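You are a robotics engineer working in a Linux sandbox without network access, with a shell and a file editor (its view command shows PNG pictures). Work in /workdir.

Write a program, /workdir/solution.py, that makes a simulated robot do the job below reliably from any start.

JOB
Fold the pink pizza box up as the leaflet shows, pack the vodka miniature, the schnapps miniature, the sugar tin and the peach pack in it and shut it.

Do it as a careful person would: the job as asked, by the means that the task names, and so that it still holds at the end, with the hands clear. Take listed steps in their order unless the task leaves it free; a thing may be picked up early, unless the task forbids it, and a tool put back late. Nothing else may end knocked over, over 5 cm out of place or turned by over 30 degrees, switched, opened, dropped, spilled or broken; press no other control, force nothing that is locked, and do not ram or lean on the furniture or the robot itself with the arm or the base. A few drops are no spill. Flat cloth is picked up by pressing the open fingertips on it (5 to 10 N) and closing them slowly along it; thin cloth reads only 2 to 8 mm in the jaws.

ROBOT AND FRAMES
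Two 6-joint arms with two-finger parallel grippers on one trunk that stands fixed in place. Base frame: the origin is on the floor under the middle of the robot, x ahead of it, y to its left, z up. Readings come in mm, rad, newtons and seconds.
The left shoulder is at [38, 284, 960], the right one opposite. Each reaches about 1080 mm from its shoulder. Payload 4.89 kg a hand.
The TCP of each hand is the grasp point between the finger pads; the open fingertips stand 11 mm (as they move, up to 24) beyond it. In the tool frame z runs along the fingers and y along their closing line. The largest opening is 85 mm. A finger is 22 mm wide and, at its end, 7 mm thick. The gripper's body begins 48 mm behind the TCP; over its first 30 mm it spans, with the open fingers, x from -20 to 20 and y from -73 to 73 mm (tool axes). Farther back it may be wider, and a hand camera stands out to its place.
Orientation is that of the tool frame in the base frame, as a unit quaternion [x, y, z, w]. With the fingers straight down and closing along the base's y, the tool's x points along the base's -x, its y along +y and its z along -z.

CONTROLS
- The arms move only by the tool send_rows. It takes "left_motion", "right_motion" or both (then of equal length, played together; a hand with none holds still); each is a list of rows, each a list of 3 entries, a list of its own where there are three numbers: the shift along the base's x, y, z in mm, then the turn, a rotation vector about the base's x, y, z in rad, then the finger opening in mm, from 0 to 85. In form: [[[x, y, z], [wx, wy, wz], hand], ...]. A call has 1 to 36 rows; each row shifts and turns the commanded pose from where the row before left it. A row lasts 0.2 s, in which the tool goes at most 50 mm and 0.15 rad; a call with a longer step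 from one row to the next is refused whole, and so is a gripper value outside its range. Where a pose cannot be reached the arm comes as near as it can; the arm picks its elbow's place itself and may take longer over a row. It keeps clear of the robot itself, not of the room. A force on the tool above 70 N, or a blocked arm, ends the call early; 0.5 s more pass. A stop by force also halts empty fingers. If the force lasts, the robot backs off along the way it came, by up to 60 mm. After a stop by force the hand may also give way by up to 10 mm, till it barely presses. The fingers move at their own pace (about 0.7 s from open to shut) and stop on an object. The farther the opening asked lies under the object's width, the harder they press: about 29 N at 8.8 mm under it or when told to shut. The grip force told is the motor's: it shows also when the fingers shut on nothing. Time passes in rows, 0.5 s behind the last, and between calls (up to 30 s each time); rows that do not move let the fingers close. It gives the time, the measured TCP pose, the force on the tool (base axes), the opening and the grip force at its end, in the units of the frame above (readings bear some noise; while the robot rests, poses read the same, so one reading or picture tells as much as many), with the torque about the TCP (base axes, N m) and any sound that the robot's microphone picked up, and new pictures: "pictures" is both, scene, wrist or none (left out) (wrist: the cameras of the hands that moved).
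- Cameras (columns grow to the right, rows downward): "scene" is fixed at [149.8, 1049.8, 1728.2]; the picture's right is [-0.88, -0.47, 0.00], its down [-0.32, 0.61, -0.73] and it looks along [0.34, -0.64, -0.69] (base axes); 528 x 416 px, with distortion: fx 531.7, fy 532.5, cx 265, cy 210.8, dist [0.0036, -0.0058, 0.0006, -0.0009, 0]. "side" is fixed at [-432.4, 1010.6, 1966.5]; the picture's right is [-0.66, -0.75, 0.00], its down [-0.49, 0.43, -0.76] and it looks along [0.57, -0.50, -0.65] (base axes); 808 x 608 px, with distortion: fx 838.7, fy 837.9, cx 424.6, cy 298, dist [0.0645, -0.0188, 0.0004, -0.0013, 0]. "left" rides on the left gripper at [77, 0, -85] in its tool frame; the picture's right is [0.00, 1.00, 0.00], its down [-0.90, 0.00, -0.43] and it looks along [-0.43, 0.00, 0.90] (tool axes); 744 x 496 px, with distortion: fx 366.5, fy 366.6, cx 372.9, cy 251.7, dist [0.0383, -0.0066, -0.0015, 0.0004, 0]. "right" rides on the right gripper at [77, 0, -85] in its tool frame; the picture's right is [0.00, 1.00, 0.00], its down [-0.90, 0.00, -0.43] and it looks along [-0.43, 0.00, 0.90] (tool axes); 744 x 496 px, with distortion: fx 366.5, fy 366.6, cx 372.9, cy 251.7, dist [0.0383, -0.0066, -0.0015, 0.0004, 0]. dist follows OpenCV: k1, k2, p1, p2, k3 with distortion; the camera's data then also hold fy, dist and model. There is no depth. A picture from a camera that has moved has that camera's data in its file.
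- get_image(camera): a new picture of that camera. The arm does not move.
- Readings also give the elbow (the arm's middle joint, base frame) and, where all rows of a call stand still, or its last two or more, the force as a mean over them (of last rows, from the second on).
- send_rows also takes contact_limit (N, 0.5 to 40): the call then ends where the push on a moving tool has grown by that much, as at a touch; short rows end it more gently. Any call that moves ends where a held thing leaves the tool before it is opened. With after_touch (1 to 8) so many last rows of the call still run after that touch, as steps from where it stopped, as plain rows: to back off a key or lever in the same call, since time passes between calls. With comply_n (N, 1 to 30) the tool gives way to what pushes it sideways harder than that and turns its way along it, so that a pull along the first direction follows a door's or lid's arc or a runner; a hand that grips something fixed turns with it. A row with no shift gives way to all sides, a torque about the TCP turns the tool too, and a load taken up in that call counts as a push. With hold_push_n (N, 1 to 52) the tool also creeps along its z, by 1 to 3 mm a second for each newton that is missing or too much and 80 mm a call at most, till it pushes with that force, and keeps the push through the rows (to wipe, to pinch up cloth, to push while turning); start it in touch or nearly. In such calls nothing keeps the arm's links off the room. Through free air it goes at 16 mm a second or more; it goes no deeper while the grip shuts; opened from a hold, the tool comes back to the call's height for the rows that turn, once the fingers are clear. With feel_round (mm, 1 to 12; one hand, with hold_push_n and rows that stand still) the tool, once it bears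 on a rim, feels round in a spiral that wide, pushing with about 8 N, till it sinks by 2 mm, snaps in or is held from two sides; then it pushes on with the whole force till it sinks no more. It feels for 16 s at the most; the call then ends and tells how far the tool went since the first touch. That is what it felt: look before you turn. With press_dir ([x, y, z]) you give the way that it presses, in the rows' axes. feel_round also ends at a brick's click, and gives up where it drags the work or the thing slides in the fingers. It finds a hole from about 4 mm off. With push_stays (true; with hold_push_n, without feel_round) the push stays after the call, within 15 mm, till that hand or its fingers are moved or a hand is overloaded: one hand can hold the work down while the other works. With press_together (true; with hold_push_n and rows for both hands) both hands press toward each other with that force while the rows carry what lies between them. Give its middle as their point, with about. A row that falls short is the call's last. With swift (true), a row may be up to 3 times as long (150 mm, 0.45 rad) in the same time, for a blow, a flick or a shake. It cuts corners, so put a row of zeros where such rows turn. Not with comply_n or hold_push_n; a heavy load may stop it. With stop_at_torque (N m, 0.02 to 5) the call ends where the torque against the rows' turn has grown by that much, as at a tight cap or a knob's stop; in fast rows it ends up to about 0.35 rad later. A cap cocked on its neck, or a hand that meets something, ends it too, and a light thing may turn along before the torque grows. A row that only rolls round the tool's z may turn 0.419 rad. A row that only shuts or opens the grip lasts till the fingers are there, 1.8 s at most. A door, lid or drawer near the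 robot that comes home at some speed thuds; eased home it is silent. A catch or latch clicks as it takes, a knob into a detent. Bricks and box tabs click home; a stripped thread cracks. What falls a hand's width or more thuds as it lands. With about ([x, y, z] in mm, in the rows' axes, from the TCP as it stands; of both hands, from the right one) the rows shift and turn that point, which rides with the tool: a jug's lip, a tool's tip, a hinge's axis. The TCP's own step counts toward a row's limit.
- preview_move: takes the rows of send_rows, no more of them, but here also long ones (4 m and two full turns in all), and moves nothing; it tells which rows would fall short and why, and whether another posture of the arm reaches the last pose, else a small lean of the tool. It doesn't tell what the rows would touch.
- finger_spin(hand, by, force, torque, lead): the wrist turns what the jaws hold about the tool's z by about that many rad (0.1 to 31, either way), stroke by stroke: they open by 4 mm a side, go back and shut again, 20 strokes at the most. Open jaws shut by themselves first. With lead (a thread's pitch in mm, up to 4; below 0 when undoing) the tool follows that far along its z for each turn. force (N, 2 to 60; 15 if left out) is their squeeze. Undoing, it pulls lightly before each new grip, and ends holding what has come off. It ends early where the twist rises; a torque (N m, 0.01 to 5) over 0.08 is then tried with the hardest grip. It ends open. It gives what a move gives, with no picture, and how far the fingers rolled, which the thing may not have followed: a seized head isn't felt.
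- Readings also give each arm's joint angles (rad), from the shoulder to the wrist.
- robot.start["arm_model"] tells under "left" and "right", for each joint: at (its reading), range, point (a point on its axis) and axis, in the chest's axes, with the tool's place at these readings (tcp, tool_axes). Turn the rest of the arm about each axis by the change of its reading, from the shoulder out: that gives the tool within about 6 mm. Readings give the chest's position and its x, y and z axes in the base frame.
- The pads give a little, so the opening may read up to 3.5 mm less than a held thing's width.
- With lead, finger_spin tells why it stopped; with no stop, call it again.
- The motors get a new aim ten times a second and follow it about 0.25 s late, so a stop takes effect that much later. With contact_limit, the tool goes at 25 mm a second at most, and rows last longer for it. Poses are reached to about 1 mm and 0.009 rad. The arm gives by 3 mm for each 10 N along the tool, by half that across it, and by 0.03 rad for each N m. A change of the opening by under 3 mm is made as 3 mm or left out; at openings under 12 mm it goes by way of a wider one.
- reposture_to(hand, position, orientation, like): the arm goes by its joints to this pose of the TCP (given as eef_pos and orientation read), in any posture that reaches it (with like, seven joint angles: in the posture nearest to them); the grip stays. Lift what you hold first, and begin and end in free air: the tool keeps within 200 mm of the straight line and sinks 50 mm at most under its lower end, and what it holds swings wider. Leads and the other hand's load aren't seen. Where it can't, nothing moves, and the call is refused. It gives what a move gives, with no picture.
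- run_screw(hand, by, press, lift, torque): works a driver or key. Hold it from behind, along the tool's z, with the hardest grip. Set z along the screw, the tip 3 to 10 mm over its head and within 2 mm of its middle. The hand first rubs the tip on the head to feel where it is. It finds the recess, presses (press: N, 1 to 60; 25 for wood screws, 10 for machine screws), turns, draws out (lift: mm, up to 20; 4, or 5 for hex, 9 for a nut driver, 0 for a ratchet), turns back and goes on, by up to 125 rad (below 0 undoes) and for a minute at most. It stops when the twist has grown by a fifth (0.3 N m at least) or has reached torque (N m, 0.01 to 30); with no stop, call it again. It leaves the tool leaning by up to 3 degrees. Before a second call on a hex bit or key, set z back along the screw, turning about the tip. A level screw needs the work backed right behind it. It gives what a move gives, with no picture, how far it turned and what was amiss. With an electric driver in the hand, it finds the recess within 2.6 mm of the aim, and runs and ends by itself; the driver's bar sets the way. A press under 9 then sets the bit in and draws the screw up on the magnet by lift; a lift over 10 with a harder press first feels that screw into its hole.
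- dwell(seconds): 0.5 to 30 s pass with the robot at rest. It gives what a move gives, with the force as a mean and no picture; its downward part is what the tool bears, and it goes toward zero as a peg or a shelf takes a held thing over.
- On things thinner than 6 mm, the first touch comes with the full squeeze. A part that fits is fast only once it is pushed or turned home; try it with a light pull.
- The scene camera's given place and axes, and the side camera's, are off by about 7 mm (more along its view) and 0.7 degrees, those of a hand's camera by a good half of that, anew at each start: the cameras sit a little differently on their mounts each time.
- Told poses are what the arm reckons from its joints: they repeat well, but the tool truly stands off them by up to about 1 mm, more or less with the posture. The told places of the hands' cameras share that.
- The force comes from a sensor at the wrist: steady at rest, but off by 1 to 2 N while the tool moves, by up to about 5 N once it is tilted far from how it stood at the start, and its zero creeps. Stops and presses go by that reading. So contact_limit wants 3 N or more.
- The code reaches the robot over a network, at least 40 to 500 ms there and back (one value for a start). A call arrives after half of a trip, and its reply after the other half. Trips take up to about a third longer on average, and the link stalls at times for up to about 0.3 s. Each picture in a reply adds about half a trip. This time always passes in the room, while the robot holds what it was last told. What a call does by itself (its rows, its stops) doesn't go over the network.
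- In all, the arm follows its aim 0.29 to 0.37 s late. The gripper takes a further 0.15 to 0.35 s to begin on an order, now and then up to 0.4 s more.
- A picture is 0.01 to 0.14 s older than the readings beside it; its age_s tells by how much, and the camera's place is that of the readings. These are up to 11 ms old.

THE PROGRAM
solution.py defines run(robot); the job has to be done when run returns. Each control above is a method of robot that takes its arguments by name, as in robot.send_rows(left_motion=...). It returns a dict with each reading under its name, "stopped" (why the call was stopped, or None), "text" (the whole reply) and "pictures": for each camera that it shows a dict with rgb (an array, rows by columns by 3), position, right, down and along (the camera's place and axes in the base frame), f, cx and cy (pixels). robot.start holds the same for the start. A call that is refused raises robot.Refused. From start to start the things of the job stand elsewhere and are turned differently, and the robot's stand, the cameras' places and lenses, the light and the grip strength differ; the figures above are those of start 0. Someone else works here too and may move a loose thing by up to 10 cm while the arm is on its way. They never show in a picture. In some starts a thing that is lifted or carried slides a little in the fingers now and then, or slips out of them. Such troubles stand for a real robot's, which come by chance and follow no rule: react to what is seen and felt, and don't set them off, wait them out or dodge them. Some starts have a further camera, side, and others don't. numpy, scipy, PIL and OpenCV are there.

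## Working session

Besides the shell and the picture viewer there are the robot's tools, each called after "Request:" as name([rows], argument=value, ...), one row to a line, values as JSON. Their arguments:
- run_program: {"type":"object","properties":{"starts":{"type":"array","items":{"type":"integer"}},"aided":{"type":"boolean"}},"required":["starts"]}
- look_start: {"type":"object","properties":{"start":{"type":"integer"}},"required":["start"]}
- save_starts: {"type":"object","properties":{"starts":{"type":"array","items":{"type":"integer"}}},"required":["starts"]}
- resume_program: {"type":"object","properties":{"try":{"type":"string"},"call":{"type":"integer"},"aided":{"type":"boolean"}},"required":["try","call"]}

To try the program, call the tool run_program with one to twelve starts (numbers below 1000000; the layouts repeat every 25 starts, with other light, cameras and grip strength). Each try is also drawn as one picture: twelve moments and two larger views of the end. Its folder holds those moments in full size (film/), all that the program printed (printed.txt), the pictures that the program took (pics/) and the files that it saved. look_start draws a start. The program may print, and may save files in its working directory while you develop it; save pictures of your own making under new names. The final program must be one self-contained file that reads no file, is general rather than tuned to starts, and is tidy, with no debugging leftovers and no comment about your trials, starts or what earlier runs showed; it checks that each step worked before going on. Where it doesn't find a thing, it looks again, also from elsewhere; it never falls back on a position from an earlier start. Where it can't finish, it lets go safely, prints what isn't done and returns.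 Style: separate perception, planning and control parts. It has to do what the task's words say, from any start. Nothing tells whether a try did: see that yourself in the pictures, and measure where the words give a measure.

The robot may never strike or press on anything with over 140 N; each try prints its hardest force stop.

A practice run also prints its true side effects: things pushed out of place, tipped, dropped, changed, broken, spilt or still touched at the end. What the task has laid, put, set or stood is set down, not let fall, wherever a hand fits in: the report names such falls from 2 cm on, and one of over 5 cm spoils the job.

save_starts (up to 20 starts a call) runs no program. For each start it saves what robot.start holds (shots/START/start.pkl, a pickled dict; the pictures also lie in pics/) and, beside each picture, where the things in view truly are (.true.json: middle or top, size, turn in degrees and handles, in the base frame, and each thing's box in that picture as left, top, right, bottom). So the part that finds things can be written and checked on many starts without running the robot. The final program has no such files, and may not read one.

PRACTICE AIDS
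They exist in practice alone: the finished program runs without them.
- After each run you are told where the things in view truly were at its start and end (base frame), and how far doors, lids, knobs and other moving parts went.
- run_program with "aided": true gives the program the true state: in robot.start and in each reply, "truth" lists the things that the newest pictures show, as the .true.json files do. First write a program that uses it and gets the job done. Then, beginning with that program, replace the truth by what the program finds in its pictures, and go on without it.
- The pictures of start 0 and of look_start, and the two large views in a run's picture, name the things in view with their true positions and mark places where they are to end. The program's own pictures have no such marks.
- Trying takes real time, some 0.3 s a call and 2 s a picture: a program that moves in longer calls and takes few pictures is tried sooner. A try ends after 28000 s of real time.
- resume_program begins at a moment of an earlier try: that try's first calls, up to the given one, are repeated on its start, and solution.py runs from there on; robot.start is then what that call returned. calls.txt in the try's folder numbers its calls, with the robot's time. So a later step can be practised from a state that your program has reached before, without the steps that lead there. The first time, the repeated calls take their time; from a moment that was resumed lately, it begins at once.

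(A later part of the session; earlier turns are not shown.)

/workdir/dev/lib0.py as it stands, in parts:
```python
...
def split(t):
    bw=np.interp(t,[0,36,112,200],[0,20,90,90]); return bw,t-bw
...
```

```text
truly, parts that move: pink pizza box left back ear turns from 90 (shut) to 0 (open) degrees: 0 at the start, -44.1 to 153.4 on the way, 89.4 at the end; pink pizza box back wall turns from 90 (shut) to 0 (open) degrees: -0 at the start, -0 to 90.5 on the way, 87.5 at the end; pink pizza box left side turns from 90 (shut) to 0 (open) degrees: 0 at the start, 0 to 150.6 on the way, 90.2 at the end; pink pizza box left lid wing turns from 90 (shut) to 0 (open) degrees: 0 at the start, 0 to 160.9 on the way, 94.8 at the end; pink pizza box lid turns from 90 (shut) to 0 (open) degrees: 0 at the start, 0 to 93.3 on the way, 93.3 at the end; pink pizza box left front ear turns from 90 (shut) to 0 (open) degrees: -0 at the start, -44.1 to 138.7 on the way, 89.6 at the end; pink pizza box front wall turns from 90 (shut) to 0 (open) degrees: -0 at the start, -0 to 91 on the way, 89.4 at the end; pink pizza box right back ear turns from 90 (shut) to 0 (open) degrees: 0 at the start, -35.7 to 154.9 on the way, 91 at the end
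The box is folded, packed and shut.

start 306: the program ran to its end; ended at 985 s after 377 calls; force stops 0; side effects: none; picture: runs/070_start306/film.png
truly, at the start (base frame, mm): pink pizza box middle [567.0, 277.0, 741.0], turned 52.0 degrees; vodka miniature middle [725.0, 63.0, 750.0], turned -45.0 degrees; pink pizza box inside top [566.0, 278.0, 743.0], turned 52.0 degrees; schnapps miniature middle [679.0, -52.0, 750.0], turned 38.0 degrees; sugar tin middle [909.0, 36.0, 750.0], turned 108.0 degrees; peach pack middle [702.0, -198.0, 750.0], turned -124.0 degrees; leaflet middle [829.0, 498.0, 873.0], turned -58.0 degrees; pink pizza box right side middle [646.0, 376.0, 741.0], turned to 0.0 degrees (shut 90.0, open 0.0); pink pizza box right back ear middle [555.0, 448.0, 741.0], turned to 0.0 degrees (shut 90.0, open 0.0); pink pizza box right front ear middle [738.0, 303.0, 741.0], turned to -0.0 degrees (shut 90.0, open 0.0); pink pizza box back wall middle [476.0, 350.0, 741.0], turned to -0.0 degrees (shut 90.0, open 0.0); pink pizza box front wall middle [658.0, 205.0, 741.0], turned to -0.0 degrees (shut 90.0, open 0.0); pink pizza box right lid wing middle [459.0, 512.0, 741.0], turned to 0.0 degrees (shut 90.0, open 0.0); pink pizza box wall top middle [680.0, 188.0, 741.0], turned to -0.0 degrees (shut 90.0, open 0.0); pink pizza box lid middle [389.0, 419.0, 741.0], turned to 0.0 degrees (shut 90.0, open 0.0); pink pizza box inner wall middle [702.0, 171.0, 741.0], turned to -0.0 degrees (shut 90.0, open 0.0)
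truly, at the end (base frame, mm): pink pizza box middle [624.0, 228.0, 741.0], turned 52.0 degrees; vodka miniature middle [572.0, 227.0, 753.0], turned -38.0 degrees; pink pizza box inside top [623.0, 229.0, 743.0], turned 52.0 degrees; sugar tin middle [617.0, 291.0, 753.0], turned 163.0 degrees; pink pizza box left side middle [562.0, 148.0, 766.0], turned to 89.8 degrees (shut 90.0, open 0.0); pink pizza box left lid wing middle [562.0, 155.0, 770.0], turned to 93.9 degrees (shut 90.0, open 0.0); pink pizza box left front ear middle [650.0, 117.0, 766.0], turned to 89.6 degrees (shut 90.0, open 0.0); pink pizza box right back ear middle [600.0, 341.0, 766.0], turned to 89.5 degrees (shut 90.0, open 0.0); pink pizza box back wall middle [551.0, 285.0, 766.0], turned to 87.5 degrees (shut 90.0, open 0.0); pink pizza box left back ear middle [509.0, 224.0, 766.0], turned to 89.4 degrees (shut 90.0, open 0.0)
truly, parts that move: pink pizza box right side turns from 90 (shut) to 0 (open) degrees: 0 at the start, 0 to 152.5 on the way, 90.4 at the end; pink pizza box right back ear turns from 90 (shut) to 0 (open) degrees: 0 at the start, -50.9 to 153.4 on the way, 89.5 at the end; pink pizza box right front ear turns from 90 (shut) to 0 (open) degrees: -0 at the start, -50.9 to 138.4 on the way, 89.6 at the end; pink pizza box back wall turns from 90 (shut) to 0 (open) degrees: -0 at the start, -0.1 to 90.5 on the way, 87.5 at the end; pink pizza box front wall turns from 90 (shut) to 0 (open) degrees: -0 at the start, -0 to 90.7 on the way, 89.4 at the end; pink pizza box right lid wing turns from 90 (shut) to 0 (open) degrees: 0 at the start, 0 to 160.5 on the way, 94.6 at the end; pink pizza box wall top turns from 90 (shut) to 0 (open) degrees: -0 at the start,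 -0 to 95 on the way, 88.6 at the end; pink pizza box lid turns from 90 (shut) to 0 (open) degrees: 0 at the start, 0 to 93.7 on the way, 93.7 at the end
The box is folded, packed and shut.

start 307: the program ran to its end; ended at 966 s after 398 calls; force stops 0; side effects: none; picture: runs/070_start307/film.png
truly, at the start (base frame, mm): pink pizza box middle [685.0, 221.0, 741.0], turned 49.0 degrees; vodka miniature middle [788.0, -283.0, 750.0], turned -34.0 degrees; pink pizza box inside top [684.0, 222.0, 743.0], turned 49.0 degrees; schnapps miniature middle [729.0, -158.0, 750.0], turned -34.0 degrees; sugar tin middle [622.0, -42.0, 750.0], turned 112.0 degrees; peach pack middle [857.0, -162.0, 750.0], turned -56.0 degrees; pink pizza box back wall middle [598.0, 298.0, 741.0], turned to -0.0 degrees (shut 90.0, open 0.0); pink pizza box left side middle [602.0, 126.0, 741.0], turned to 0.0 degrees (shut 90.0, open 0.0); pink pizza box left back ear middle [515.0, 203.0, 741.0], turned to 0.0 degrees (shut 90.0, open 0.0); pink pizza box front wall middle [773.0, 143.0, 741.0], turned to -0.0 degrees (shut 90.0, open 0.0); pink pizza box right side middle [769.0, 315.0, 741.0], turned to 0.0 degrees (shut 90.0, open 0.0); pink pizza box right back ear middle [682.0, 392.0, 741.0], turned to 0.0 degrees (shut 90.0, open 0.0); pink pizza box left front ear middle [690.0, 48.0, 741.0], turned to -0.0 degrees (shut 90.0, open 0.0); pink pizza box lid middle [515.0, 371.0, 741.0], turned to 0.0 degrees (shut 90.0, open 0.0); pink pizza box wall top middle [793.0, 125.0, 741.0], turned to -0.0 degrees (shut 90.0, open 0.0); pink pizza box left lid wing middle [436.0, 286.0, 741.0], turned to 0.0 degrees (shut 90.0, open 0.0)
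truly, at the end (base frame, mm): pink pizza box middle [681.0, 218.0, 741.0], turned 49.0 degrees; pink pizza box inside top [680.0, 219.0, 743.0], turned 49.0 degrees; sugar tin middle [678.0, 282.0, 753.0], turned 156.0 degrees; pink pizza box left side middle [615.0, 141.0, 766.0], turned to 89.7 degrees (shut 90.0, open 0.0); pink pizza box left lid wing middle [616.0, 148.0, 769.0], turned to 93.9 degrees (shut 90.0, open 0.0); pink pizza box left front ear middle [701.0, 105.0, 766.0], turned to 89.6 degrees (shut 90.0, open 0.0); pink pizza box left back ear middle [566.0, 220.0, 766.0], turned to 89.4 degrees (shut 90.0, open 0.0); pink pizza box right back ear middle [663.0, 332.0, 766.0], turned to 89.4 degrees (shut 90.0, open 0.0)
truly, parts that move: pink pizza box back wall turns from 90 (shut) to 0 (open) degrees: -0 at the start, -0 to 90.5 on the way, 87.5 at the end; pink pizza box left side turns from 90 (shut) to 0 (open) degrees: 0 at the start, 0 to 149.8 on the way, 89.7 at the end; pink pizza box left back ear turns from 90 (shut) to 0 (open) degrees: 0 at the start, -40.9 to 155.2 on the way, 89.4 at the end; pink pizza box front wall turns from 90 (shut) to 0 (open) degrees: -0 at the start, -0 to 90.8 on the way, 89.4 at the end; pink pizza box right side turns from 90 (shut) to 0 (open) degrees: 0 at the start, 0 to 150.6 on the way, 89.8 at the end; pink pizza box right back ear turns from 90 (shut) to 0 (open) degrees: 0 at the start, -44 to 154.3 on the way, 89.4 at the end; pink pizza box left front ear turns from 90 (shut) to 0 (open) degrees: -0 at the start, -40.9 to 140.5 on the way, 89.6 at the end; pink pizza box lid turns from 90 (shut) to 0 (open) degrees: 0 at the start, 0 to 93.8 on the way, 93.8 at the end
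Trying to pack the vodka miniature: the vodka miniature slipped out.
The box is folded, packed and shut.

start 308: the program ran to its end; ended at 1095 s after 396 calls; force stops 0; side effects: none; picture: runs/070_start308/film.png
truly, at the start (base frame, mm): pink pizza box middle [633.0, 249.0, 741.0], turned 34.0 degrees; vodka miniature middle [571.0, -26.0, 750.0], turned 36.0 degrees; pink pizza box inside top [632.0, 251.0, 743.0], turned 34.0 degrees; schnapps miniature middle [799.0, -75.0, 750.0], turned 169.0 degrees; sugar tin middle [688.0, -191.0, 750.0], turned -169.0 degrees; peach pack middle [938.0, -68.0, 750.0], turned -148.0 degrees; pink pizza box back wall middle [568.0, 346.0, 741.0], turned to -0.0 degrees (shut 90.0, open 0.0); pink pizza box left back ear middle [463.0, 275.0, 741.0], turned to 0.0 degrees (shut 90.0, open 0.0); pink pizza box lid middle [506.0, 438.0, 741.0], turned to 0.0 degrees (shut 90.0, open 0.0); pink pizza box right back ear middle [673.0, 415.0, 741.0], turned to 0.0 degrees (shut 90.0, open 0.0); pink pizza box left side middle [528.0, 179.0, 741.0], turned to 0.0 degrees (shut 90.0, open 0.0); pink pizza box left lid wing middle [408.0, 376.0, 741.0], turned to 0.0 degrees (shut 90.0, open 0.0); pink pizza box right side middle [737.0, 319.0, 741.0], turned to 0.0 degrees (shut 90.0, open 0.0); pink pizza box right lid wing middle [601.0, 505.0, 741.0], turned to 0.0 degrees (shut 90.0, open 0.0); pink pizza box front wall middle [697.0, 153.0, 741.0], turned to -0.0 degrees (shut 90.0, open 0.0); pink pizza box lid flap middle [447.0, 526.0, 741.0], turned to 0.0 degrees (shut 90.0, open 0.0)
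truly, at the end (base frame, mm): pink pizza box middle [681.0, 168.0, 741.0], turned 33.0 degrees; vodka miniature middle [628.0, 181.0, 753.0], turned 123.0 degrees; schnapps miniature middle [661.0, 124.0, 753.0], turned 123.0 degrees; sugar tin middle [694.0, 228.0, 753.0], turned -157.0 degrees; peach pack middle [735.0, 172.0, 753.0], turned -57.0 degrees; pink pizza box left side middle [597.0, 112.0, 766.0], turned to 90.3 degrees (shut 90.0, open 0.0); pink pizza box left lid wing middle [599.0, 119.0, 770.0], turned to 93.3 degrees (shut 90.0, open 0.0); pink pizza box left front ear middle [670.0, 54.0, 766.0], turned to 89.6 degrees (shut 90.0, open 0.0); pink pizza box left back ear middle [571.0, 201.0, 766.0], turned to 89.5 degrees (shut 90.0, open 0.0); pink pizza box wall top middle [730.0, 94.0, 791.0], turned to 88.8 degrees (shut 90.0, open 0.0); pink pizza box front wall middle [732.0, 91.0, 766.0], turned to 89.4 degrees (shut 90.0, open 0.0); pink pizza box inner wall middle [728.0, 97.0, 767.0], turned to 90.4 degrees (shut 90.0, open 0.0); pink pizza box lid flap middle [725.0, 101.0, 767.0], turned to 86.1 degrees (shut 90.0, open 0.0); pink pizza box lid middle [677.0, 174.0, 789.0], turned to 93.6 degrees (shut 90.0, open 0.0)
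truly, parts that move: pink pizza box back wall turns from 90 (shut) to 0 (open) degrees: -0 at the start, -0 to 90.6 on the way, 87.5 at the end; pink pizza box left back ear turns from 90 (shut) to 0 (open) degrees: 0 at the start, -43.1 to 155.7 on the way, 89.5 at the end; pink pizza box lid turns from 90 (shut) to 0 (open) degrees: 0 at the start, -0.1 to 93.6 on the way, 93.6 at the end; pink pizza box right back ear turns from 90 (shut) to 0 (open) degrees: 0 at the start, -35.4 to 153.9 on the way, 90.5 at the end; pink pizza box left side turns from 90 (shut) to 0 (open) degrees: 0 at the start, 0 to 150.3 on the way, 90.3 at the end; pink pizza box left lid wing turns from 90 (shut) to 0 (open) degrees: 0 at the start, 0 to 158 on the way, 93.3 at the end; pink pizza box right side turns from 90 (shut) to 0 (open) degrees: 0 at the start, 0 to 148.5 on the way, 89.7 at the end; pink pizza box right lid wing turns from 90 (shut) to 0 (open) degrees: 0 at the start, 0 to 159.8 on the way, 94.2 at the end
Trying to pack the sugar tin: the sugar tin slipped out.
The box is folded, packed and shut.

start 309: the program ran to its end; ended at 995 s after 391 calls; force stops 0; side effects: none; picture: runs/070_start309/film.png
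truly, at the start (base frame, mm): pink pizza box middle [624.0, 286.0, 741.0], turned 17.0 degrees; vodka miniature middle [611.0, 13.0, 750.0], turned -41.0 degrees; pink pizza box inside top [623.0, 288.0, 743.0], turned 17.0 degrees; schnapps miniature middle [853.0, 79.0, 750.0], turned -87.0 degrees; sugar tin middle [830.0, -3.0, 750.0], turned -134.0 degrees; peach pack middle [981.0, -71.0, 750.0], turned -130.0 degrees; pink pizza box back wall middle [589.0, 397.0, 741.0], turned to -0.0 degrees (shut 90.0, open 0.0); pink pizza box lid middle [556.0, 503.0, 741.0], turned to 0.0 degrees (shut 90.0, open 0.0); pink pizza box right back ear middle [710.0, 434.0, 741.0], turned to 0.0 degrees (shut 90.0, open 0.0); pink pizza box right lid wing middle [666.0, 541.0, 741.0], turned to 0.0 degrees (shut 90.0, open 0.0); pink pizza box left back ear middle [469.0, 359.0, 741.0], turned to 0.0 degrees (shut 90.0, open 0.0); pink pizza box left lid wing middle [445.0, 472.0, 741.0], turned to 0.0 degrees (shut 90.0, open 0.0); pink pizza box right side middle [744.0, 323.0, 741.0], turned to 0.0 degrees (shut 90.0, open 0.0); pink pizza box lid flap middle [525.0, 605.0, 741.0], turned to 0.0 degrees (shut 90.0, open 0.0); pink pizza box left side middle [503.0, 248.0, 741.0], turned to 0.0 degrees (shut 90.0, open 0.0); leaflet middle [888.0, 472.0, 873.0], turned -58.0 degrees
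truly, at the end (base frame, mm): pink pizza box middle [649.0, 191.0, 741.0], turned 17.0 degrees; vodka miniature middle [603.0, 220.0, 753.0], turned -73.0 degrees; pink pizza box inside top [648.0, 193.0, 743.0], turned 17.0 degrees; schnapps miniature middle [620.0, 156.0, 753.0], turned -73.0 degrees; sugar tin middle [680.0, 246.0, 753.0], turned -129.0 degrees; peach pack middle [701.0, 180.0, 753.0], turned -74.0 degrees; pink pizza box left front ear middle [605.0, 85.0, 766.0], turned to 89.6 degrees (shut 90.0, open 0.0); pink pizza box left side middle [551.0, 162.0, 766.0], turned to 89.6 degrees (shut 90.0, open 0.0); pink pizza box left lid wing middle [556.0, 167.0, 770.0], turned to 93.4 degrees (shut 90.0, open 0.0); pink pizza box wall top middle [674.0, 106.0, 791.0], turned to 87.7 degrees (shut 90.0, open 0.0); pink pizza box front wall middle [675.0, 103.0, 766.0], turned to 89.4 degrees (shut 90.0, open 0.0); pink pizza box inner wall middle [673.0, 110.0, 767.0], turned to 91.5 degrees (shut 90.0, open 0.0); pink pizza box lid flap middle [672.0, 114.0, 767.0], turned to 86.1 degrees (shut 90.0, open 0.0); pink pizza box left back ear middle [552.0, 254.0, 766.0], turned to 89.4 degrees (shut 90.0, open 0.0); pink pizza box lid middle [646.0, 198.0, 789.0], turned to 93.6 degrees (shut 90.0, open 0.0)
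truly, parts that move: pink pizza box back wall turns from 90 (shut) to 0 (open) degrees: -0 at the start, -0.4 to 90.5 on the way, 87.5 at the end; pink pizza box lid turns from 90 (shut) to 0 (open) degrees: 0 at the start, -0.1 to 93.6 on the way, 93.6 at the end; pink pizza box right back ear turns from 90 (shut) to 0 (open) degrees: 0 at the start, -27.9 to 153.6 on the way, 90.3 at the end; pink pizza box right lid wing turns from 90 (shut) to 0 (open) degrees: 0 at the start, 0 to 159.7 on the way, 94.1 at the end; pink pizza box left back ear turns from 90 (shut) to 0 (open) degrees: 0 at the start, -29.8 to 154.5 on the way, 89.4 at the end; pink pizza box left lid wing turns from 90 (shut) to 0 (open) degrees: 0 at the start, 0 to 158.4 on the way, 93.4 at the end; pink pizza box right side turns from 90 (shut) to 0 (open) degrees: 0 at the start, 0 to 146.7 on the way, 89.6 at the end; pink pizza box lid flap turns from 90 (shut) to 0 (open) degrees: 0 at the start, 0 to 130.3 on the way, 86.1 at the end
The box is folded, packed and shut.

start 310: the program ran to its end; ended at 959 s after 379 calls; force stops 0; side effects: none; picture: runs/070_start310/film.png
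truly, at the start (base frame, mm): pink pizza box middle [694.0, 91.0, 741.0], turned 58.0 degrees; vodka miniature middle [955.0, -63.0, 750.0], turned -110.0 degrees; pink pizza box inside top [693.0, 91.0, 743.0], turned 58.0 degrees; schnapps miniature middle [735.0, -294.0, 750.0], turned -95.0 degrees; sugar tin middle [696.0, -205.0, 750.0], turned 164.0 degrees; peach pack middle [915.0, -174.0, 750.0], turned 148.0 degrees; pink pizza box back wall middle [595.0, 152.0, 741.0], turned to -0.0 degrees (shut 90.0, open 0.0); pink pizza box lid middle [501.0, 210.0, 741.0], turned to 0.0 degrees (shut 90.0, open 0.0); pink pizza box right back ear middle [662.0, 258.0, 741.0], turned to 0.0 degrees (shut 90.0, open 0.0); pink pizza box left back ear middle [530.0, 44.0, 741.0], turned to 0.0 degrees (shut 90.0, open 0.0); pink pizza box left front ear middle [728.0, -78.0, 741.0], turned to -0.0 degrees (shut 90.0, open 0.0); pink pizza box right side middle [760.0, 198.0, 741.0], turned to 0.0 degrees (shut 90.0, open 0.0); pink pizza box left side middle [628.0, -17.0, 741.0], turned to 0.0 degrees (shut 90.0, open 0.0); pink pizza box right lid wing middle [559.0, 310.0, 741.0], turned to 0.0 degrees (shut 90.0, open 0.0); pink pizza box left lid wing middle [437.0, 113.0, 741.0], turned to 0.0 degrees (shut 90.0, open 0.0); pink pizza box front wall middle [793.0, 30.0, 741.0], turned to -0.0 degrees (shut 90.0, open 0.0)
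truly, at the end (base frame, mm): pink pizza box middle [690.0, 91.0, 741.0], turned 58.0 degrees; vodka miniature middle [638.0, 84.0, 753.0], turned -32.0 degrees; pink pizza box inside top [689.0, 92.0, 743.0], turned 58.0 degrees; schnapps miniature middle [691.0, 48.0, 753.0], turned -32.0 degrees; sugar tin middle [676.0, 156.0, 753.0], turned -142.0 degrees; peach pack middle [737.0, 122.0, 753.0], turned -32.0 degrees; pink pizza box left side middle [637.0, 5.0, 766.0], turned to 90.4 degrees (shut 90.0, open 0.0); pink pizza box left lid wing middle [637.0, 13.0, 770.0], turned to 98.3 degrees (shut 90.0, open 0.0); pink pizza box left back ear middle [576.0, 75.0, 766.0], turned to 89.5 degrees (shut 90.0, open 0.0); pink pizza box left front ear middle [727.0, -17.0, 766.0], turned to 89.6 degrees (shut 90.0, open 0.0); pink pizza box back wall middle [612.0, 140.0, 766.0], turned to 87.5 degrees (shut 90.0, open 0.0); pink pizza box lid middle [684.0, 94.0, 789.0], turned to 93.5 degrees (shut 90.0, open 0.0); pink pizza box wall top middle [765.0, 44.0, 791.0], turned to 87.8 degrees (shut 90.0, open 0.0); pink pizza box lid flap middle [758.0, 48.0, 767.0], turned to 86.2 degrees (shut 90.0, open 0.0); pink pizza box inner wall middle [762.0, 46.0, 767.0], turned to 91.4 degrees (shut 90.0, open 0.0); pink pizza box front wall middle [768.0, 42.0, 766.0], turned to 89.4 degrees (shut 90.0, open 0.0)
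truly, parts that move: pink pizza box back wall turns from 90 (shut) to 0 (open) degrees: -0 at the start, -0 to 90.6 on the way, 87.5 at the end; pink pizza box lid turns from 90 (shut) to 0 (open) degrees: 0 at the start, 0 to 93.5 on the way, 93.5 at the end; pink pizza box right back ear turns from 90 (shut) to 0 (open) degrees: 0 at the start, -41.4 to 154.6 on the way, 90.4 at the end; pink pizza box left back ear turns from 90 (shut) to 0 (open) degrees: 0 at the start, -40.5 to 156.7 on the way, 89.5 at the end; pink pizza box left front ear turns from 90 (shut) to 0 (open) degrees: -0 at the start, -40.5 to 141 on the way, 89.6 at the end; pink pizza box right side turns from 90 (shut) to 0 (open) degrees: 0 at the start, 0 to 150 on the way, 90.3 at the end; pink pizza box left side turns from 90 (shut) to 0 (open) degrees: 0 at the start, 0 to 149.7 on the way, 90.4 at the end; pink pizza box right lid wing turns from 90 (shut) to 0 (open) degrees: 0 at the start, 0 to 159.2 on the way, 93.7 at the end
The box is folded, packed and shut.

start 311: the program ran to its end; ended at 1009 s after 379 calls; force stops 0; side effects: none; picture: runs/070_start311/film.png
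truly, at the start (base frame, mm): pink pizza box middle [732.0, 119.0, 741.0], turned 15.0 degrees; vodka miniature middle [783.0, -152.0, 750.0], turned -59.0 degrees; pink pizza box inside top [731.0, 121.0, 743.0], turned 15.0 degrees; schnapps miniature middle [826.0, -302.0, 750.0], turned -143.0 degrees; sugar tin middle [675.0, -140.0, 750.0], turned 44.0 degrees; peach pack middle [953.0, -156.0, 750.0], turned 143.0 degrees; pink pizza box left back ear middle [580.0, 199.0, 741.0], turned to 0.0 degrees (shut 90.0, open 0.0); pink pizza box left side middle [610.0, 87.0, 741.0], turned to 0.0 degrees (shut 90.0, open 0.0); pink pizza box back wall middle [702.0, 232.0, 741.0], turned to -0.0 degrees (shut 90.0, open 0.0); pink pizza box left lid wing middle [560.0, 312.0, 741.0], turned to 0.0 degrees (shut 90.0, open 0.0); pink pizza box left front ear middle [640.0, -26.0, 741.0], turned to -0.0 degrees (shut 90.0, open 0.0); pink pizza box lid middle [673.0, 339.0, 741.0], turned to 0.0 degrees (shut 90.0, open 0.0); pink pizza box front wall middle [762.0, 7.0, 741.0], turned to -0.0 degrees (shut 90.0, open 0.0); pink pizza box wall top middle [769.0, -20.0, 741.0], turned to -0.0 degrees (shut 90.0, open 0.0); pink pizza box right back ear middle [824.0, 264.0, 741.0], turned to 0.0 degrees (shut 90.0, open 0.0); pink pizza box right side middle [854.0, 152.0, 741.0], turned to 0.0 degrees (shut 90.0, open 0.0)
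truly, at the end (base frame, mm): pink pizza box middle [749.0, 27.0, 741.0], turned 15.0 degrees; vodka miniature middle [706.0, 55.0, 753.0], turned -75.0 degrees; pink pizza box inside top [749.0, 29.0, 743.0], turned 15.0 degrees; schnapps miniature middle [718.0, -7.0, 753.0], turned -75.0 degrees; sugar tin middle [784.0, 80.0, 753.0], turned 45.0 degrees; peach pack middle [801.0, 15.0, 753.0], turned 105.0 degrees; pink pizza box left side middle [651.0, 2.0, 766.0], turned to 89.5 degrees (shut 90.0, open 0.0); pink pizza box left lid wing middle [655.0, 7.0, 770.0], turned to 92.4 degrees (shut 90.0, open 0.0); pink pizza box left front ear middle [701.0, -76.0, 766.0], turned to 89.6 degrees (shut 90.0, open 0.0); pink pizza box left back ear middle [655.0, 95.0, 766.0], turned to 89.4 degrees (shut 90.0, open 0.0); pink pizza box wall top middle [771.0, -58.0, 791.0], turned to 88.7 degrees (shut 90.0, open 0.0); pink pizza box lid flap middle [769.0, -50.0, 767.0], turned to 86.2 degrees (shut 90.0, open 0.0); pink pizza box inner wall middle [770.0, -55.0, 767.0], turned to 90.5 degrees (shut 90.0, open 0.0); pink pizza box front wall middle [772.0, -61.0, 766.0], turned to 89.4 degrees (shut 90.0, open 0.0); pink pizza box lid middle [747.0, 34.0, 789.0], turned to 93.5 degrees (shut 90.0, open 0.0); pink pizza box back wall middle [726.0, 117.0, 766.0], turned to 87.5 degrees (shut 90.0, open 0.0)
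truly, parts that move: pink pizza box left back ear turns from 90 (shut) to 0 (open) degrees: 0 at the start, -31.2 to 155.7 on the way, 89.4 at the end; pink pizza box left side turns from 90 (shut) to 0 (open) degrees: 0 at the start, 0 to 147.5 on the way, 89.5 at the end; pink pizza box back wall turns from 90 (shut) to 0 (open) degrees: -0 at the start, -0 to 90.5 on the way, 87.5 at the end; pink pizza box left lid wing turns from 90 (shut) to 0 (open) degrees: 0 at the start, 0 to 156.8 on the way, 92.4 at the end; pink pizza box left front ear turns from 90 (shut) to 0 (open) degrees: -0 at the start, -31.2 to 139.6 on the way, 89.6 at the end; pink pizza box lid turns from 90 (shut) to 0 (open) degrees: 0 at the start, 0 to 93.5 on the way, 93.5 at the end; pink pizza box front wall turns from 90 (shut) to 0 (open) degrees: -0 at the start, -0 to 91.2 on the way, 89.4 at the end; pink pizza box wall top turns from 90 (shut) to 0 (open) degrees: -0 at the start, -0 to 96.6 on the way, 88.7 at the end
The box is folded, packed and shut.
```

```bash
cd /workdir && cp solution.py dev/solution_070.py && ls runs/070_start307 runs/070_start307/film && ls runs/070_start307/pics | grep png | tail -12 && cat dev/pics.py | head -40; cat runs/070_start307/printed.txt
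```

```text
runs/070_start307:
calls.txt
film
film.png
pics
printed.txt
solution.py

runs/070_start307/film:
00_0s.png
01_32s.png
02_67s.png
03_110s.png
04_168s.png
05_245s.png
06_309s.png
07_429s.png
08_602s.png
09_745s.png
10_844s.png
11_966s.png
392_right.png
398_scene.png
404_right.png
406_right.png
409_right.png
411_right.png
417_scene.png
423_right.png
425_right.png
428_right.png
430_right.png
446_right.png
from dv import *
# pics.py RUN from_time count [cols] : the program's pictures from that time on
d='/workdir/runs/'+sys.argv[1]
C=[l.split() for l in open(d+'/calls.txt') if 'get_image' in l]
fs=sorted((f for f in glob.glob(d+'/pics/*.png') if '/000_' not in f),key=lambda f:int(f.split('/')[-1].split('_')[0]))[-len(C):]
P=[(c,f) for c,f in zip(C,fs) if float(c[1])>=float(sys.argv[2])][:int(sys.argv[3])]
sheet([cv2.imread(f) for c,f in P],4,330,[f"{c[0]} {c[1]}s" for c,f in P])
Trying to pack the vodka miniature: the vodka miniature slipped out.
The box is folded, packed and shut.
```

View /workdir/runs/070_start307/film.png

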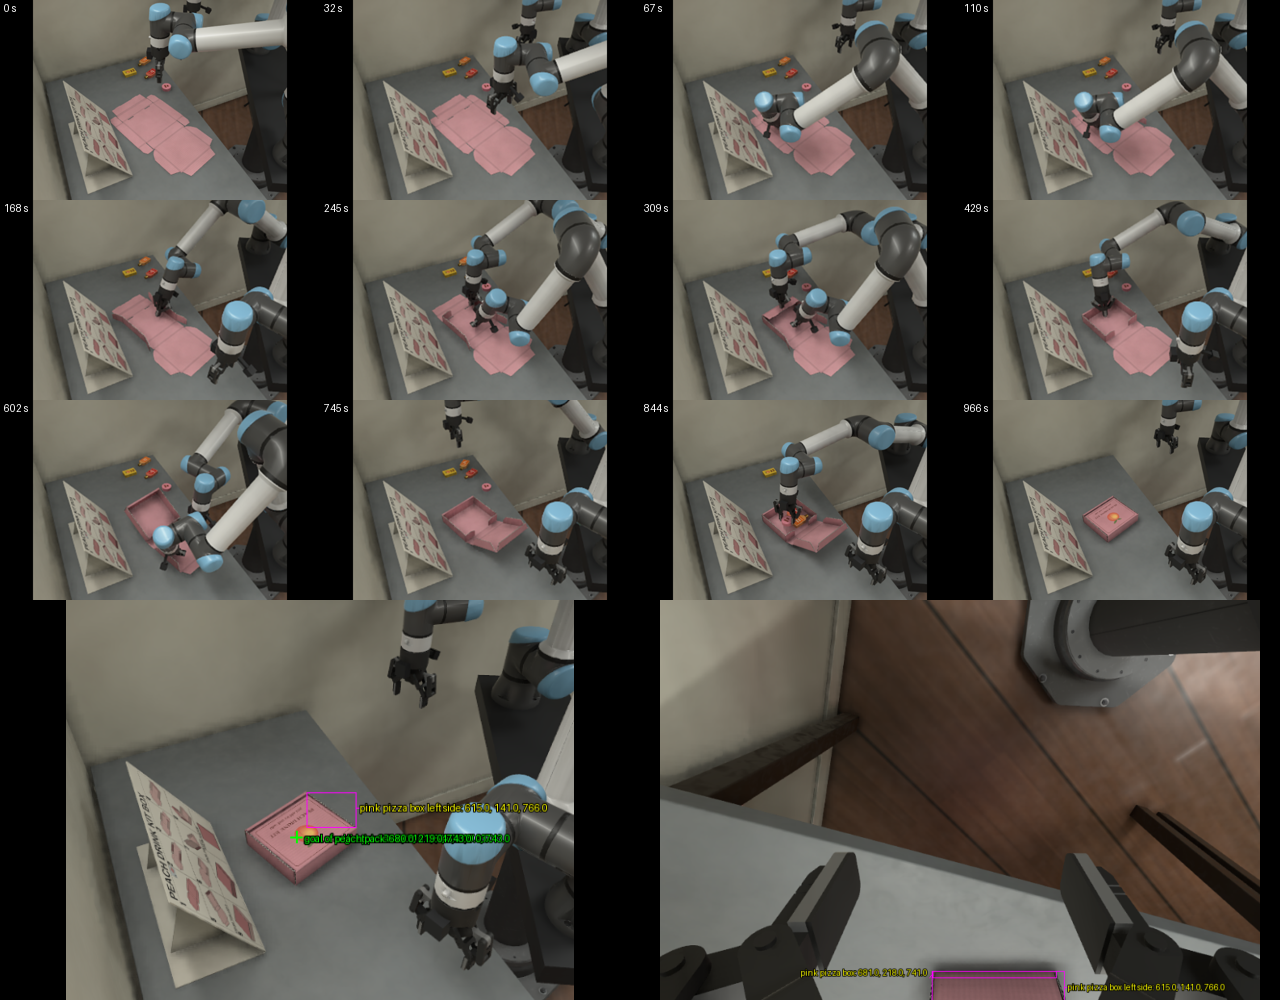

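```bash
cd /workdir && cat > dev/inside.py <<'E'
import sys, glob, cv2, numpy as np
run=sys.argv[1]; back=int(sys.argv[2]) if len(sys.argv)>2 else 4
ims=[]
for d in sorted(glob.glob(f'/workdir/runs/{run}_start*')):
    fs=sorted(glob.glob(d+'/pics/*_right.png'),key=lambda f:int(f.split('/')[-1].split('_')[0]))
    im=cv2.resize(cv2.imread(fs[-back]),(420,280),interpolation=cv2.INTER_AREA)
    cv2.putText(im,d.split('start')[-1],(5,20),0,0.7,(0,255,255),2)
    ims.append(im)
while len(ims)%4: ims.append(np.zeros_like(ims[0]))
cv2.imwrite(f'/workdir/dev/inside_{run}_{back}.png',np.vstack([np.hstack(ims[i:i+4]) for i in range(0,len(ims),4)]))
E
python3 dev/inside.py 070 4; python3 dev/inside.py 070 1; ls dev/inside_070*
```

```text
dev/inside_070_1.png
dev/inside_070_4.png
```

View /workdir/dev/inside_070_4.png

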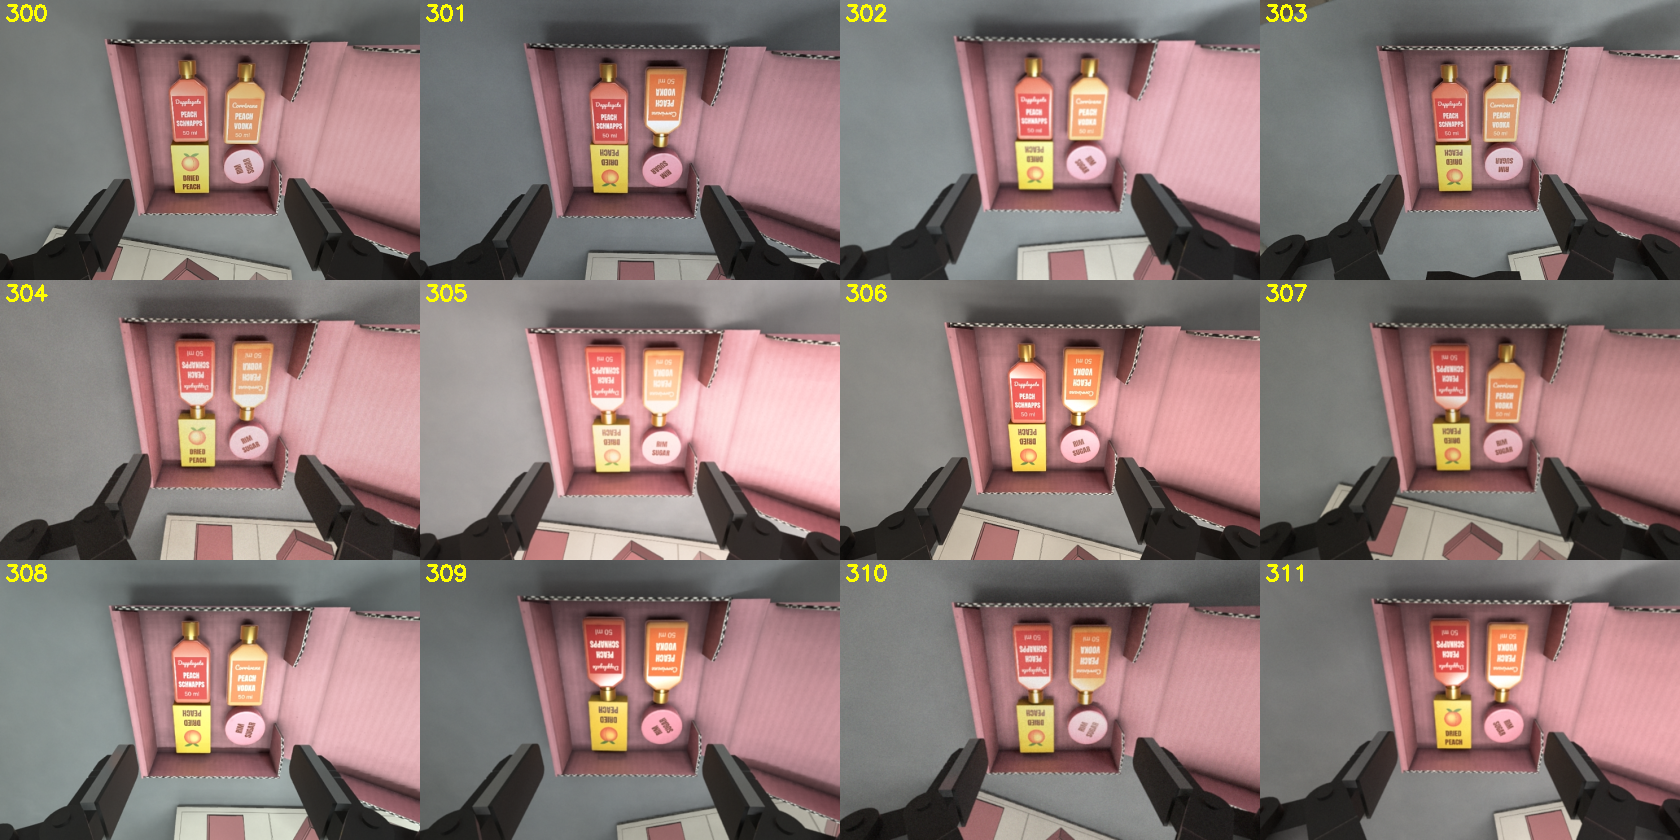

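View /workdir/dev/inside_070_1.png

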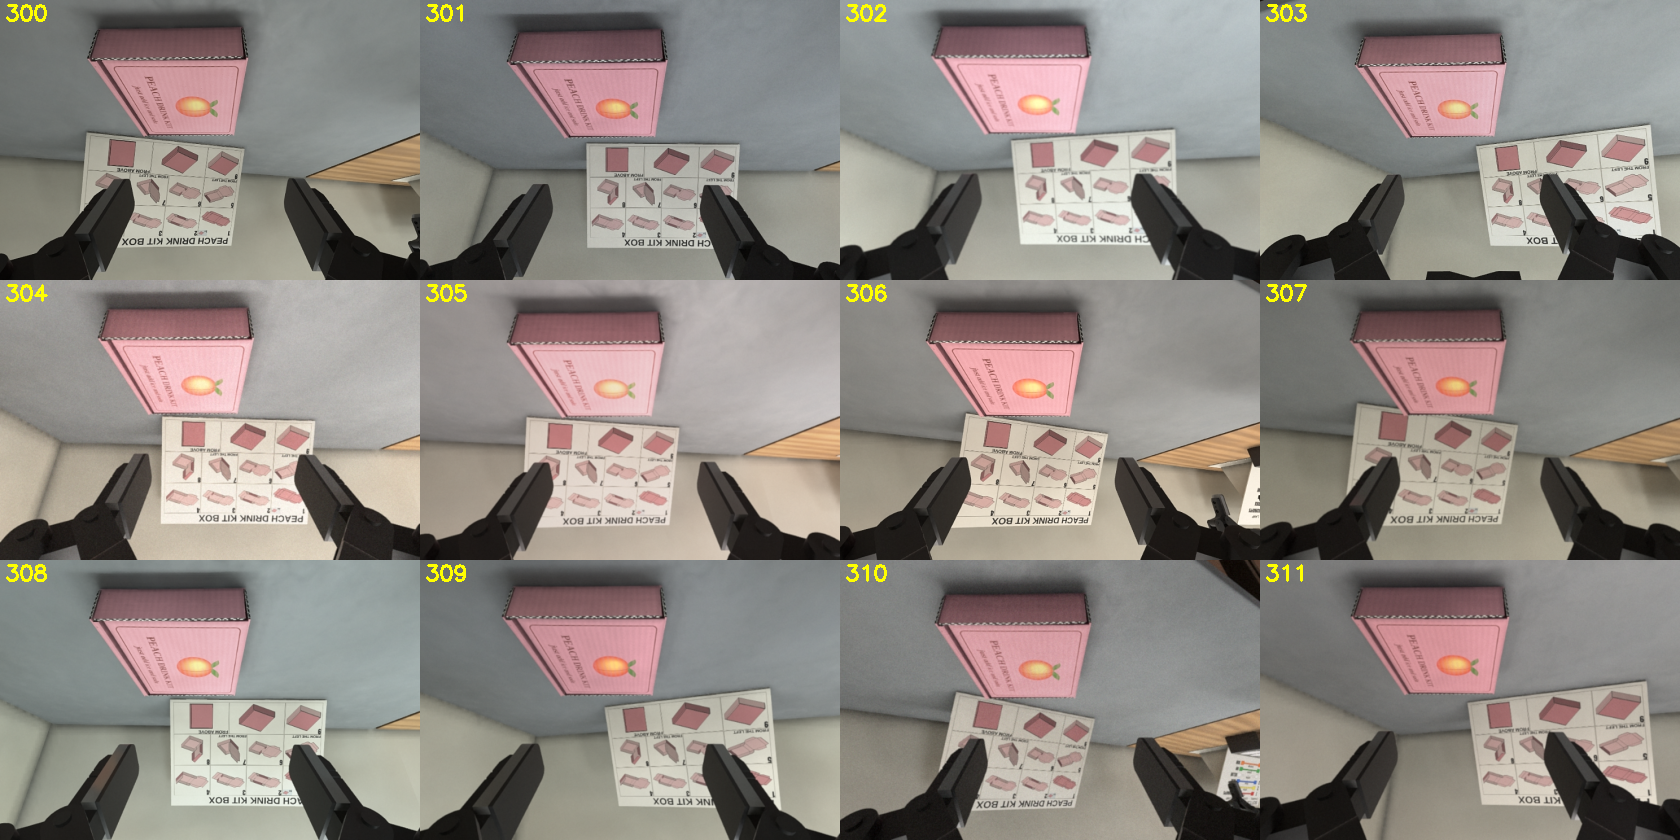

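```bash
cd /workdir && cmp solution.py dev/solution_070.py && echo unchanged && ls runs | tail -3
```

```text
unchanged
070_start309
070_start310
070_start311
```

Request:
run_program(starts=[312,313,314,315,316,317,318,319,320,321,322,323])

```text
start 312: the program ran to its end; ended at 1014 s after 401 calls; force stops 0; side effects: none; picture: runs/071_start312/film.png
truly, at the start (base frame, mm): pink pizza box middle [634.0, 282.0, 741.0], turned 14.0 degrees; vodka miniature middle [716.0, -164.0, 750.0], turned -75.0 degrees; pink pizza box inside top [633.0, 284.0, 743.0], turned 14.0 degrees; schnapps miniature middle [796.0, 44.0, 750.0], turned -30.0 degrees; sugar tin middle [883.0, 133.0, 750.0], turned 177.0 degrees; peach pack middle [936.0, -112.0, 750.0], turned -157.0 degrees; pink pizza box back wall middle [605.0, 395.0, 741.0], turned to -0.0 degrees (shut 90.0, open 0.0); pink pizza box lid middle [577.0, 502.0, 741.0], turned to 0.0 degrees (shut 90.0, open 0.0); pink pizza box left back ear middle [483.0, 363.0, 741.0], turned to 0.0 degrees (shut 90.0, open 0.0); pink pizza box left lid wing middle [464.0, 476.0, 741.0], turned to 0.0 degrees (shut 90.0, open 0.0); pink pizza box right back ear middle [727.0, 425.0, 741.0], turned to 0.0 degrees (shut 90.0, open 0.0); pink pizza box right lid wing middle [689.0, 534.0, 741.0], turned to 0.0 degrees (shut 90.0, open 0.0); pink pizza box left side middle [512.0, 251.0, 741.0], turned to 0.0 degrees (shut 90.0, open 0.0); pink pizza box lid flap middle [551.0, 605.0, 741.0], turned to 0.0 degrees (shut 90.0, open 0.0); pink pizza box left front ear middle [541.0, 137.0, 741.0], turned to -0.0 degrees (shut 90.0, open 0.0); pink pizza box right side middle [756.0, 313.0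, 741.0], turned to 0.0 degrees (shut 90.0, open 0.0)
truly, at the end (base frame, mm): pink pizza box middle [651.0, 191.0, 741.0], turned 15.0 degrees; vodka miniature middle [606.0, 221.0, 753.0], turned -74.0 degrees; pink pizza box inside top [651.0, 193.0, 743.0], turned 15.0 degrees; schnapps miniature middle [623.0, 159.0, 753.0], turned -75.0 degrees; sugar tin middle [684.0, 247.0, 753.0], turned -175.0 degrees; peach pack middle [705.0, 180.0, 753.0], turned -76.0 degrees; pink pizza box left front ear middle [604.0, 87.0, 766.0], turned to 89.6 degrees (shut 90.0, open 0.0); pink pizza box left side middle [553.0, 165.0, 766.0], turned to 89.4 degrees (shut 90.0, open 0.0); pink pizza box left lid wing middle [558.0, 171.0, 770.0], turned to 93.8 degrees (shut 90.0, open 0.0); pink pizza box wall top middle [674.0, 106.0, 791.0], turned to 90.2 degrees (shut 90.0, open 0.0); pink pizza box front wall middle [675.0, 102.0, 766.0], turned to 89.4 degrees (shut 90.0, open 0.0); pink pizza box inner wall middle [673.0, 109.0, 766.0], turned to 88.9 degrees (shut 90.0, open 0.0); pink pizza box lid flap middle [672.0, 114.0, 768.0], turned to 86.4 degrees (shut 90.0, open 0.0); pink pizza box left back ear middle [557.0, 258.0, 766.0], turned to 89.4 degrees (shut 90.0, open 0.0); pink pizza box lid middle [649.0, 198.0, 789.0], turned to 93.3 degrees (shut 90.0, open 0.0)
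truly, parts that move: pink pizza box back wall turns from 90 (shut) to 0 (open) degrees: -0 at the start, -0.1 to 90.6 on the way, 87.5 at the end; pink pizza box lid turns from 90 (shut) to 0 (open) degrees: 0 at the start, 0 to 93.3 on the way, 93.3 at the end; pink pizza box left back ear turns from 90 (shut) to 0 (open) degrees: 0 at the start, -27.9 to 154.8 on the way, 89.4 at the end; pink pizza box left lid wing turns from 90 (shut) to 0 (open) degrees: 0 at the start, 0 to 159.3 on the way, 93.8 at the end; pink pizza box right back ear turns from 90 (shut) to 0 (open) degrees: 0 at the start, -34.3 to 154.9 on the way, 91.4 at the end; pink pizza box right lid wing turns from 90 (shut) to 0 (open) degrees: 0 at the start, 0 to 159.1 on the way, 93.7 at the end; pink pizza box left side turns from 90 (shut) to 0 (open) degrees: 0 at the start, 0 to 146.7 on the way, 89.4 at the end; pink pizza box lid flap turns from 90 (shut) to 0 (open) degrees: 0 at the start, 0 to 128.5 on the way, 86.4 at the end
Trying to pack the vodka miniature: the vodka miniature slipped out.
Trying to pack the vodka miniature: the fingers met something at the vodka miniature.
The box is folded, packed and shut.

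start 313: the program ran to its end; ended at 960 s after 399 calls; force stops 0; side effects: none; picture: runs/071_start313/film.png
truly, at the start (base frame, mm): pink pizza box middle [748.0, 147.0, 741.0], turned 43.0 degrees; vodka miniature middle [1039.0, -268.0, 750.0], turned 112.0 degrees; pink pizza box inside top [747.0, 148.0, 743.0], turned 43.0 degrees; schnapps miniature middle [951.0, -112.0, 750.0], turned -174.0 degrees; sugar tin middle [846.0, -145.0, 750.0], turned -15.0 degrees; peach pack middle [1083.0, -161.0, 750.0], turned -177.0 degrees; pink pizza box back wall middle [668.0, 232.0, 741.0], turned to -0.0 degrees (shut 90.0, open 0.0); pink pizza box right back ear middle [760.0, 318.0, 741.0], turned to 0.0 degrees (shut 90.0, open 0.0); pink pizza box right side middle [840.0, 234.0, 741.0], turned to 0.0 degrees (shut 90.0, open 0.0); pink pizza box left back ear middle [577.0, 145.0, 741.0], turned to 0.0 degrees (shut 90.0, open 0.0); pink pizza box lid middle [592.0, 312.0, 741.0], turned to 0.0 degrees (shut 90.0, open 0.0); pink pizza box left side middle [656.0, 61.0, 741.0], turned to 0.0 degrees (shut 90.0, open 0.0); pink pizza box right lid wing middle [675.0, 394.0, 741.0], turned to 0.0 degrees (shut 90.0, open 0.0); pink pizza box left lid wing middle [506.0, 235.0, 741.0], turned to 0.0 degrees (shut 90.0, open 0.0); pink pizza box front wall middle [828.0, 62.0, 741.0], turned to -0.0 degrees (shut 90.0, open 0.0); pink pizza box wall top middle [847.0, 42.0, 741.0], turned to -0.0 degrees (shut 90.0, open 0.0)
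truly, at the end (base frame, mm): pink pizza box middle [743.0, 147.0, 741.0], turned 44.0 degrees; vodka miniature middle [689.0, 151.0, 753.0], turned 134.0 degrees; pink pizza box inside top [741.0, 148.0, 743.0], turned 44.0 degrees; schnapps miniature middle [732.0, 105.0, 753.0], turned 134.0 degrees; sugar tin middle [744.0, 211.0, 753.0], turned 34.0 degrees; peach pack middle [796.0, 163.0, 753.0], turned 134.0 degrees; pink pizza box left side middle [669.0, 77.0, 766.0], turned to 89.8 degrees (shut 90.0, open 0.0); pink pizza box left lid wing middle [670.0, 84.0, 769.0], turned to 93.5 degrees (shut 90.0, open 0.0); pink pizza box left back ear middle [628.0, 160.0, 766.0], turned to 89.4 degrees (shut 90.0, open 0.0); pink pizza box left front ear middle [751.0, 33.0, 766.0], turned to 89.6 degrees (shut 90.0, open 0.0)
truly, parts that move: pink pizza box back wall turns from 90 (shut) to 0 (open) degrees: -0 at the start, -0 to 90.6 on the way, 87.5 at the end; pink pizza box right back ear turns from 90 (shut) to 0 (open) degrees: 0 at the start, -31.1 to 154.2 on the way, 90.6 at the end; pink pizza box right side turns from 90 (shut) to 0 (open) degrees: 0 at the start, 0 to 147.5 on the way, 89.5 at the end; pink pizza box left back ear turns from 90 (shut) to 0 (open) degrees: 0 at the start, -36.6 to 156.7 on the way, 89.4 at the end; pink pizza box lid turns from 90 (shut) to 0 (open) degrees: 0 at the start, 0 to 93.8 on the way, 93.8 at the end; pink pizza box left side turns from 90 (shut) to 0 (open) degrees: 0 at the start, 0 to 148.8 on the way, 89.8 at the end; pink pizza box right lid wing turns from 90 (shut) to 0 (open) degrees: 0 at the start, 0 to 159.2 on the way, 93.8 at the end; pink pizza box left lid wing turns from 90 (shut) to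 0 (open) degrees: 0 at the start, 0 to 158.5 on the way, 93.5 at the end
Trying to pack the schnapps miniature: the schnapps miniature slipped out.
The box is folded, packed and shut.

start 314: the program ran to its end; ended at 1055 s after 396 calls; force stops 0; side effects: none; picture: runs/071_start314/film.png
truly, at the start (base frame, mm): pink pizza box middle [767.0, 103.0, 741.0], turned 49.0 degrees; vodka miniature middle [682.0, -145.0, 750.0], turned -93.0 degrees; pink pizza box inside top [766.0, 104.0, 743.0], turned 49.0 degrees; schnapps miniature middle [853.0, -237.0, 750.0], turned 64.0 degrees; sugar tin middle [888.0, -138.0, 750.0], turned 67.0 degrees; peach pack middle [1020.0, -127.0, 750.0], turned 77.0 degrees; pink pizza box left back ear middle [597.0, 85.0, 741.0], turned to 0.0 degrees (shut 90.0, open 0.0); pink pizza box left lid wing middle [518.0, 168.0, 741.0], turned to 0.0 degrees (shut 90.0, open 0.0); pink pizza box back wall middle [680.0, 180.0, 741.0], turned to -0.0 degrees (shut 90.0, open 0.0); pink pizza box lid middle [597.0, 253.0, 741.0], turned to 0.0 degrees (shut 90.0, open 0.0); pink pizza box left side middle [684.0, 8.0, 741.0], turned to 0.0 degrees (shut 90.0, open 0.0); pink pizza box lid flap middle [516.0, 323.0, 741.0], turned to 0.0 degrees (shut 90.0, open 0.0); pink pizza box right lid wing middle [671.0, 342.0, 741.0], turned to 0.0 degrees (shut 90.0, open 0.0); pink pizza box right back ear middle [763.0, 274.0, 741.0], turned to 0.0 degrees (shut 90.0, open 0.0); pink pizza box right side middle [851.0, 198.0, 741.0], turned to 0.0 degrees (shut 90.0, open 0.0); pink pizza box left front ear middle [773.0, -69.0, 741.0], turned to -0.0 degrees (shut 90.0, open 0.0)
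truly, at the end (base frame, mm): pink pizza box middle [758.0, 99.0, 741.0], turned 50.0 degrees; vodka miniature middle [705.0, 97.0, 753.0], turned -40.0 degrees; pink pizza box inside top [757.0, 100.0, 743.0], turned 50.0 degrees; schnapps miniature middle [752.0, 58.0, 753.0], turned 140.0 degrees; sugar tin middle [753.0, 165.0, 753.0], turned 113.0 degrees; peach pack middle [808.0, 122.0, 753.0], turned 141.0 degrees; pink pizza box left side middle [693.0, 21.0, 766.0], turned to 89.4 degrees (shut 90.0, open 0.0); pink pizza box left lid wing middle [694.0, 29.0, 770.0], turned to 94.4 degrees (shut 90.0, open 0.0); pink pizza box left back ear middle [643.0, 99.0, 766.0], turned to 89.4 degrees (shut 90.0, open 0.0); pink pizza box left front ear middle [780.0, -13.0, 766.0], turned to 89.6 degrees (shut 90.0, open 0.0); pink pizza box back wall middle [687.0, 159.0, 766.0], turned to 87.5 degrees (shut 90.0, open 0.0); pink pizza box lid middle [753.0, 104.0, 789.0], turned to 93.6 degrees (shut 90.0, open 0.0)
truly, parts that move: pink pizza box left back ear turns from 90 (shut) to 0 (open) degrees: 0 at the start, -40.2 to 153.3 on the way, 89.4 at the end; pink pizza box left lid wing turns from 90 (shut) to 0 (open) degrees: 0 at the start, 0 to 160 on the way, 94.4 at the end; pink pizza box back wall turns from 90 (shut) to 0 (open) degrees: -0 at the start, -0 to 90.5 on the way, 87.5 at the end; pink pizza box lid turns from 90 (shut) to 0 (open) degrees: 0 at the start, -0.3 to 93.6 on the way, 93.6 at the end; pink pizza box left side turns from 90 (shut) to 0 (open) degrees: 0 at the start, 0 to 149.6 on the way, 89.4 at the end; pink pizza box lid flap turns from 90 (shut) to 0 (open) degrees: 0 at the start, 0 to 126.1 on the way, 86.1 at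 the end; pink pizza box right lid wing turns from 90 (shut) to 0 (open) degrees: 0 at the start, 0 to 158.3 on the way, 93.4 at the end; pink pizza box right back ear turns from 90 (shut) to 0 (open) degrees: 0 at the start, -32.6 to 153.2 on the way, 90.1 at the end
Trying to lock the front wall: the inner wall sprang back.
The box is folded, packed and shut.

start 315: the program ran to its end; ended at 970 s after 378 calls; force stops 0; side effects: none; picture: runs/071_start315/film.png
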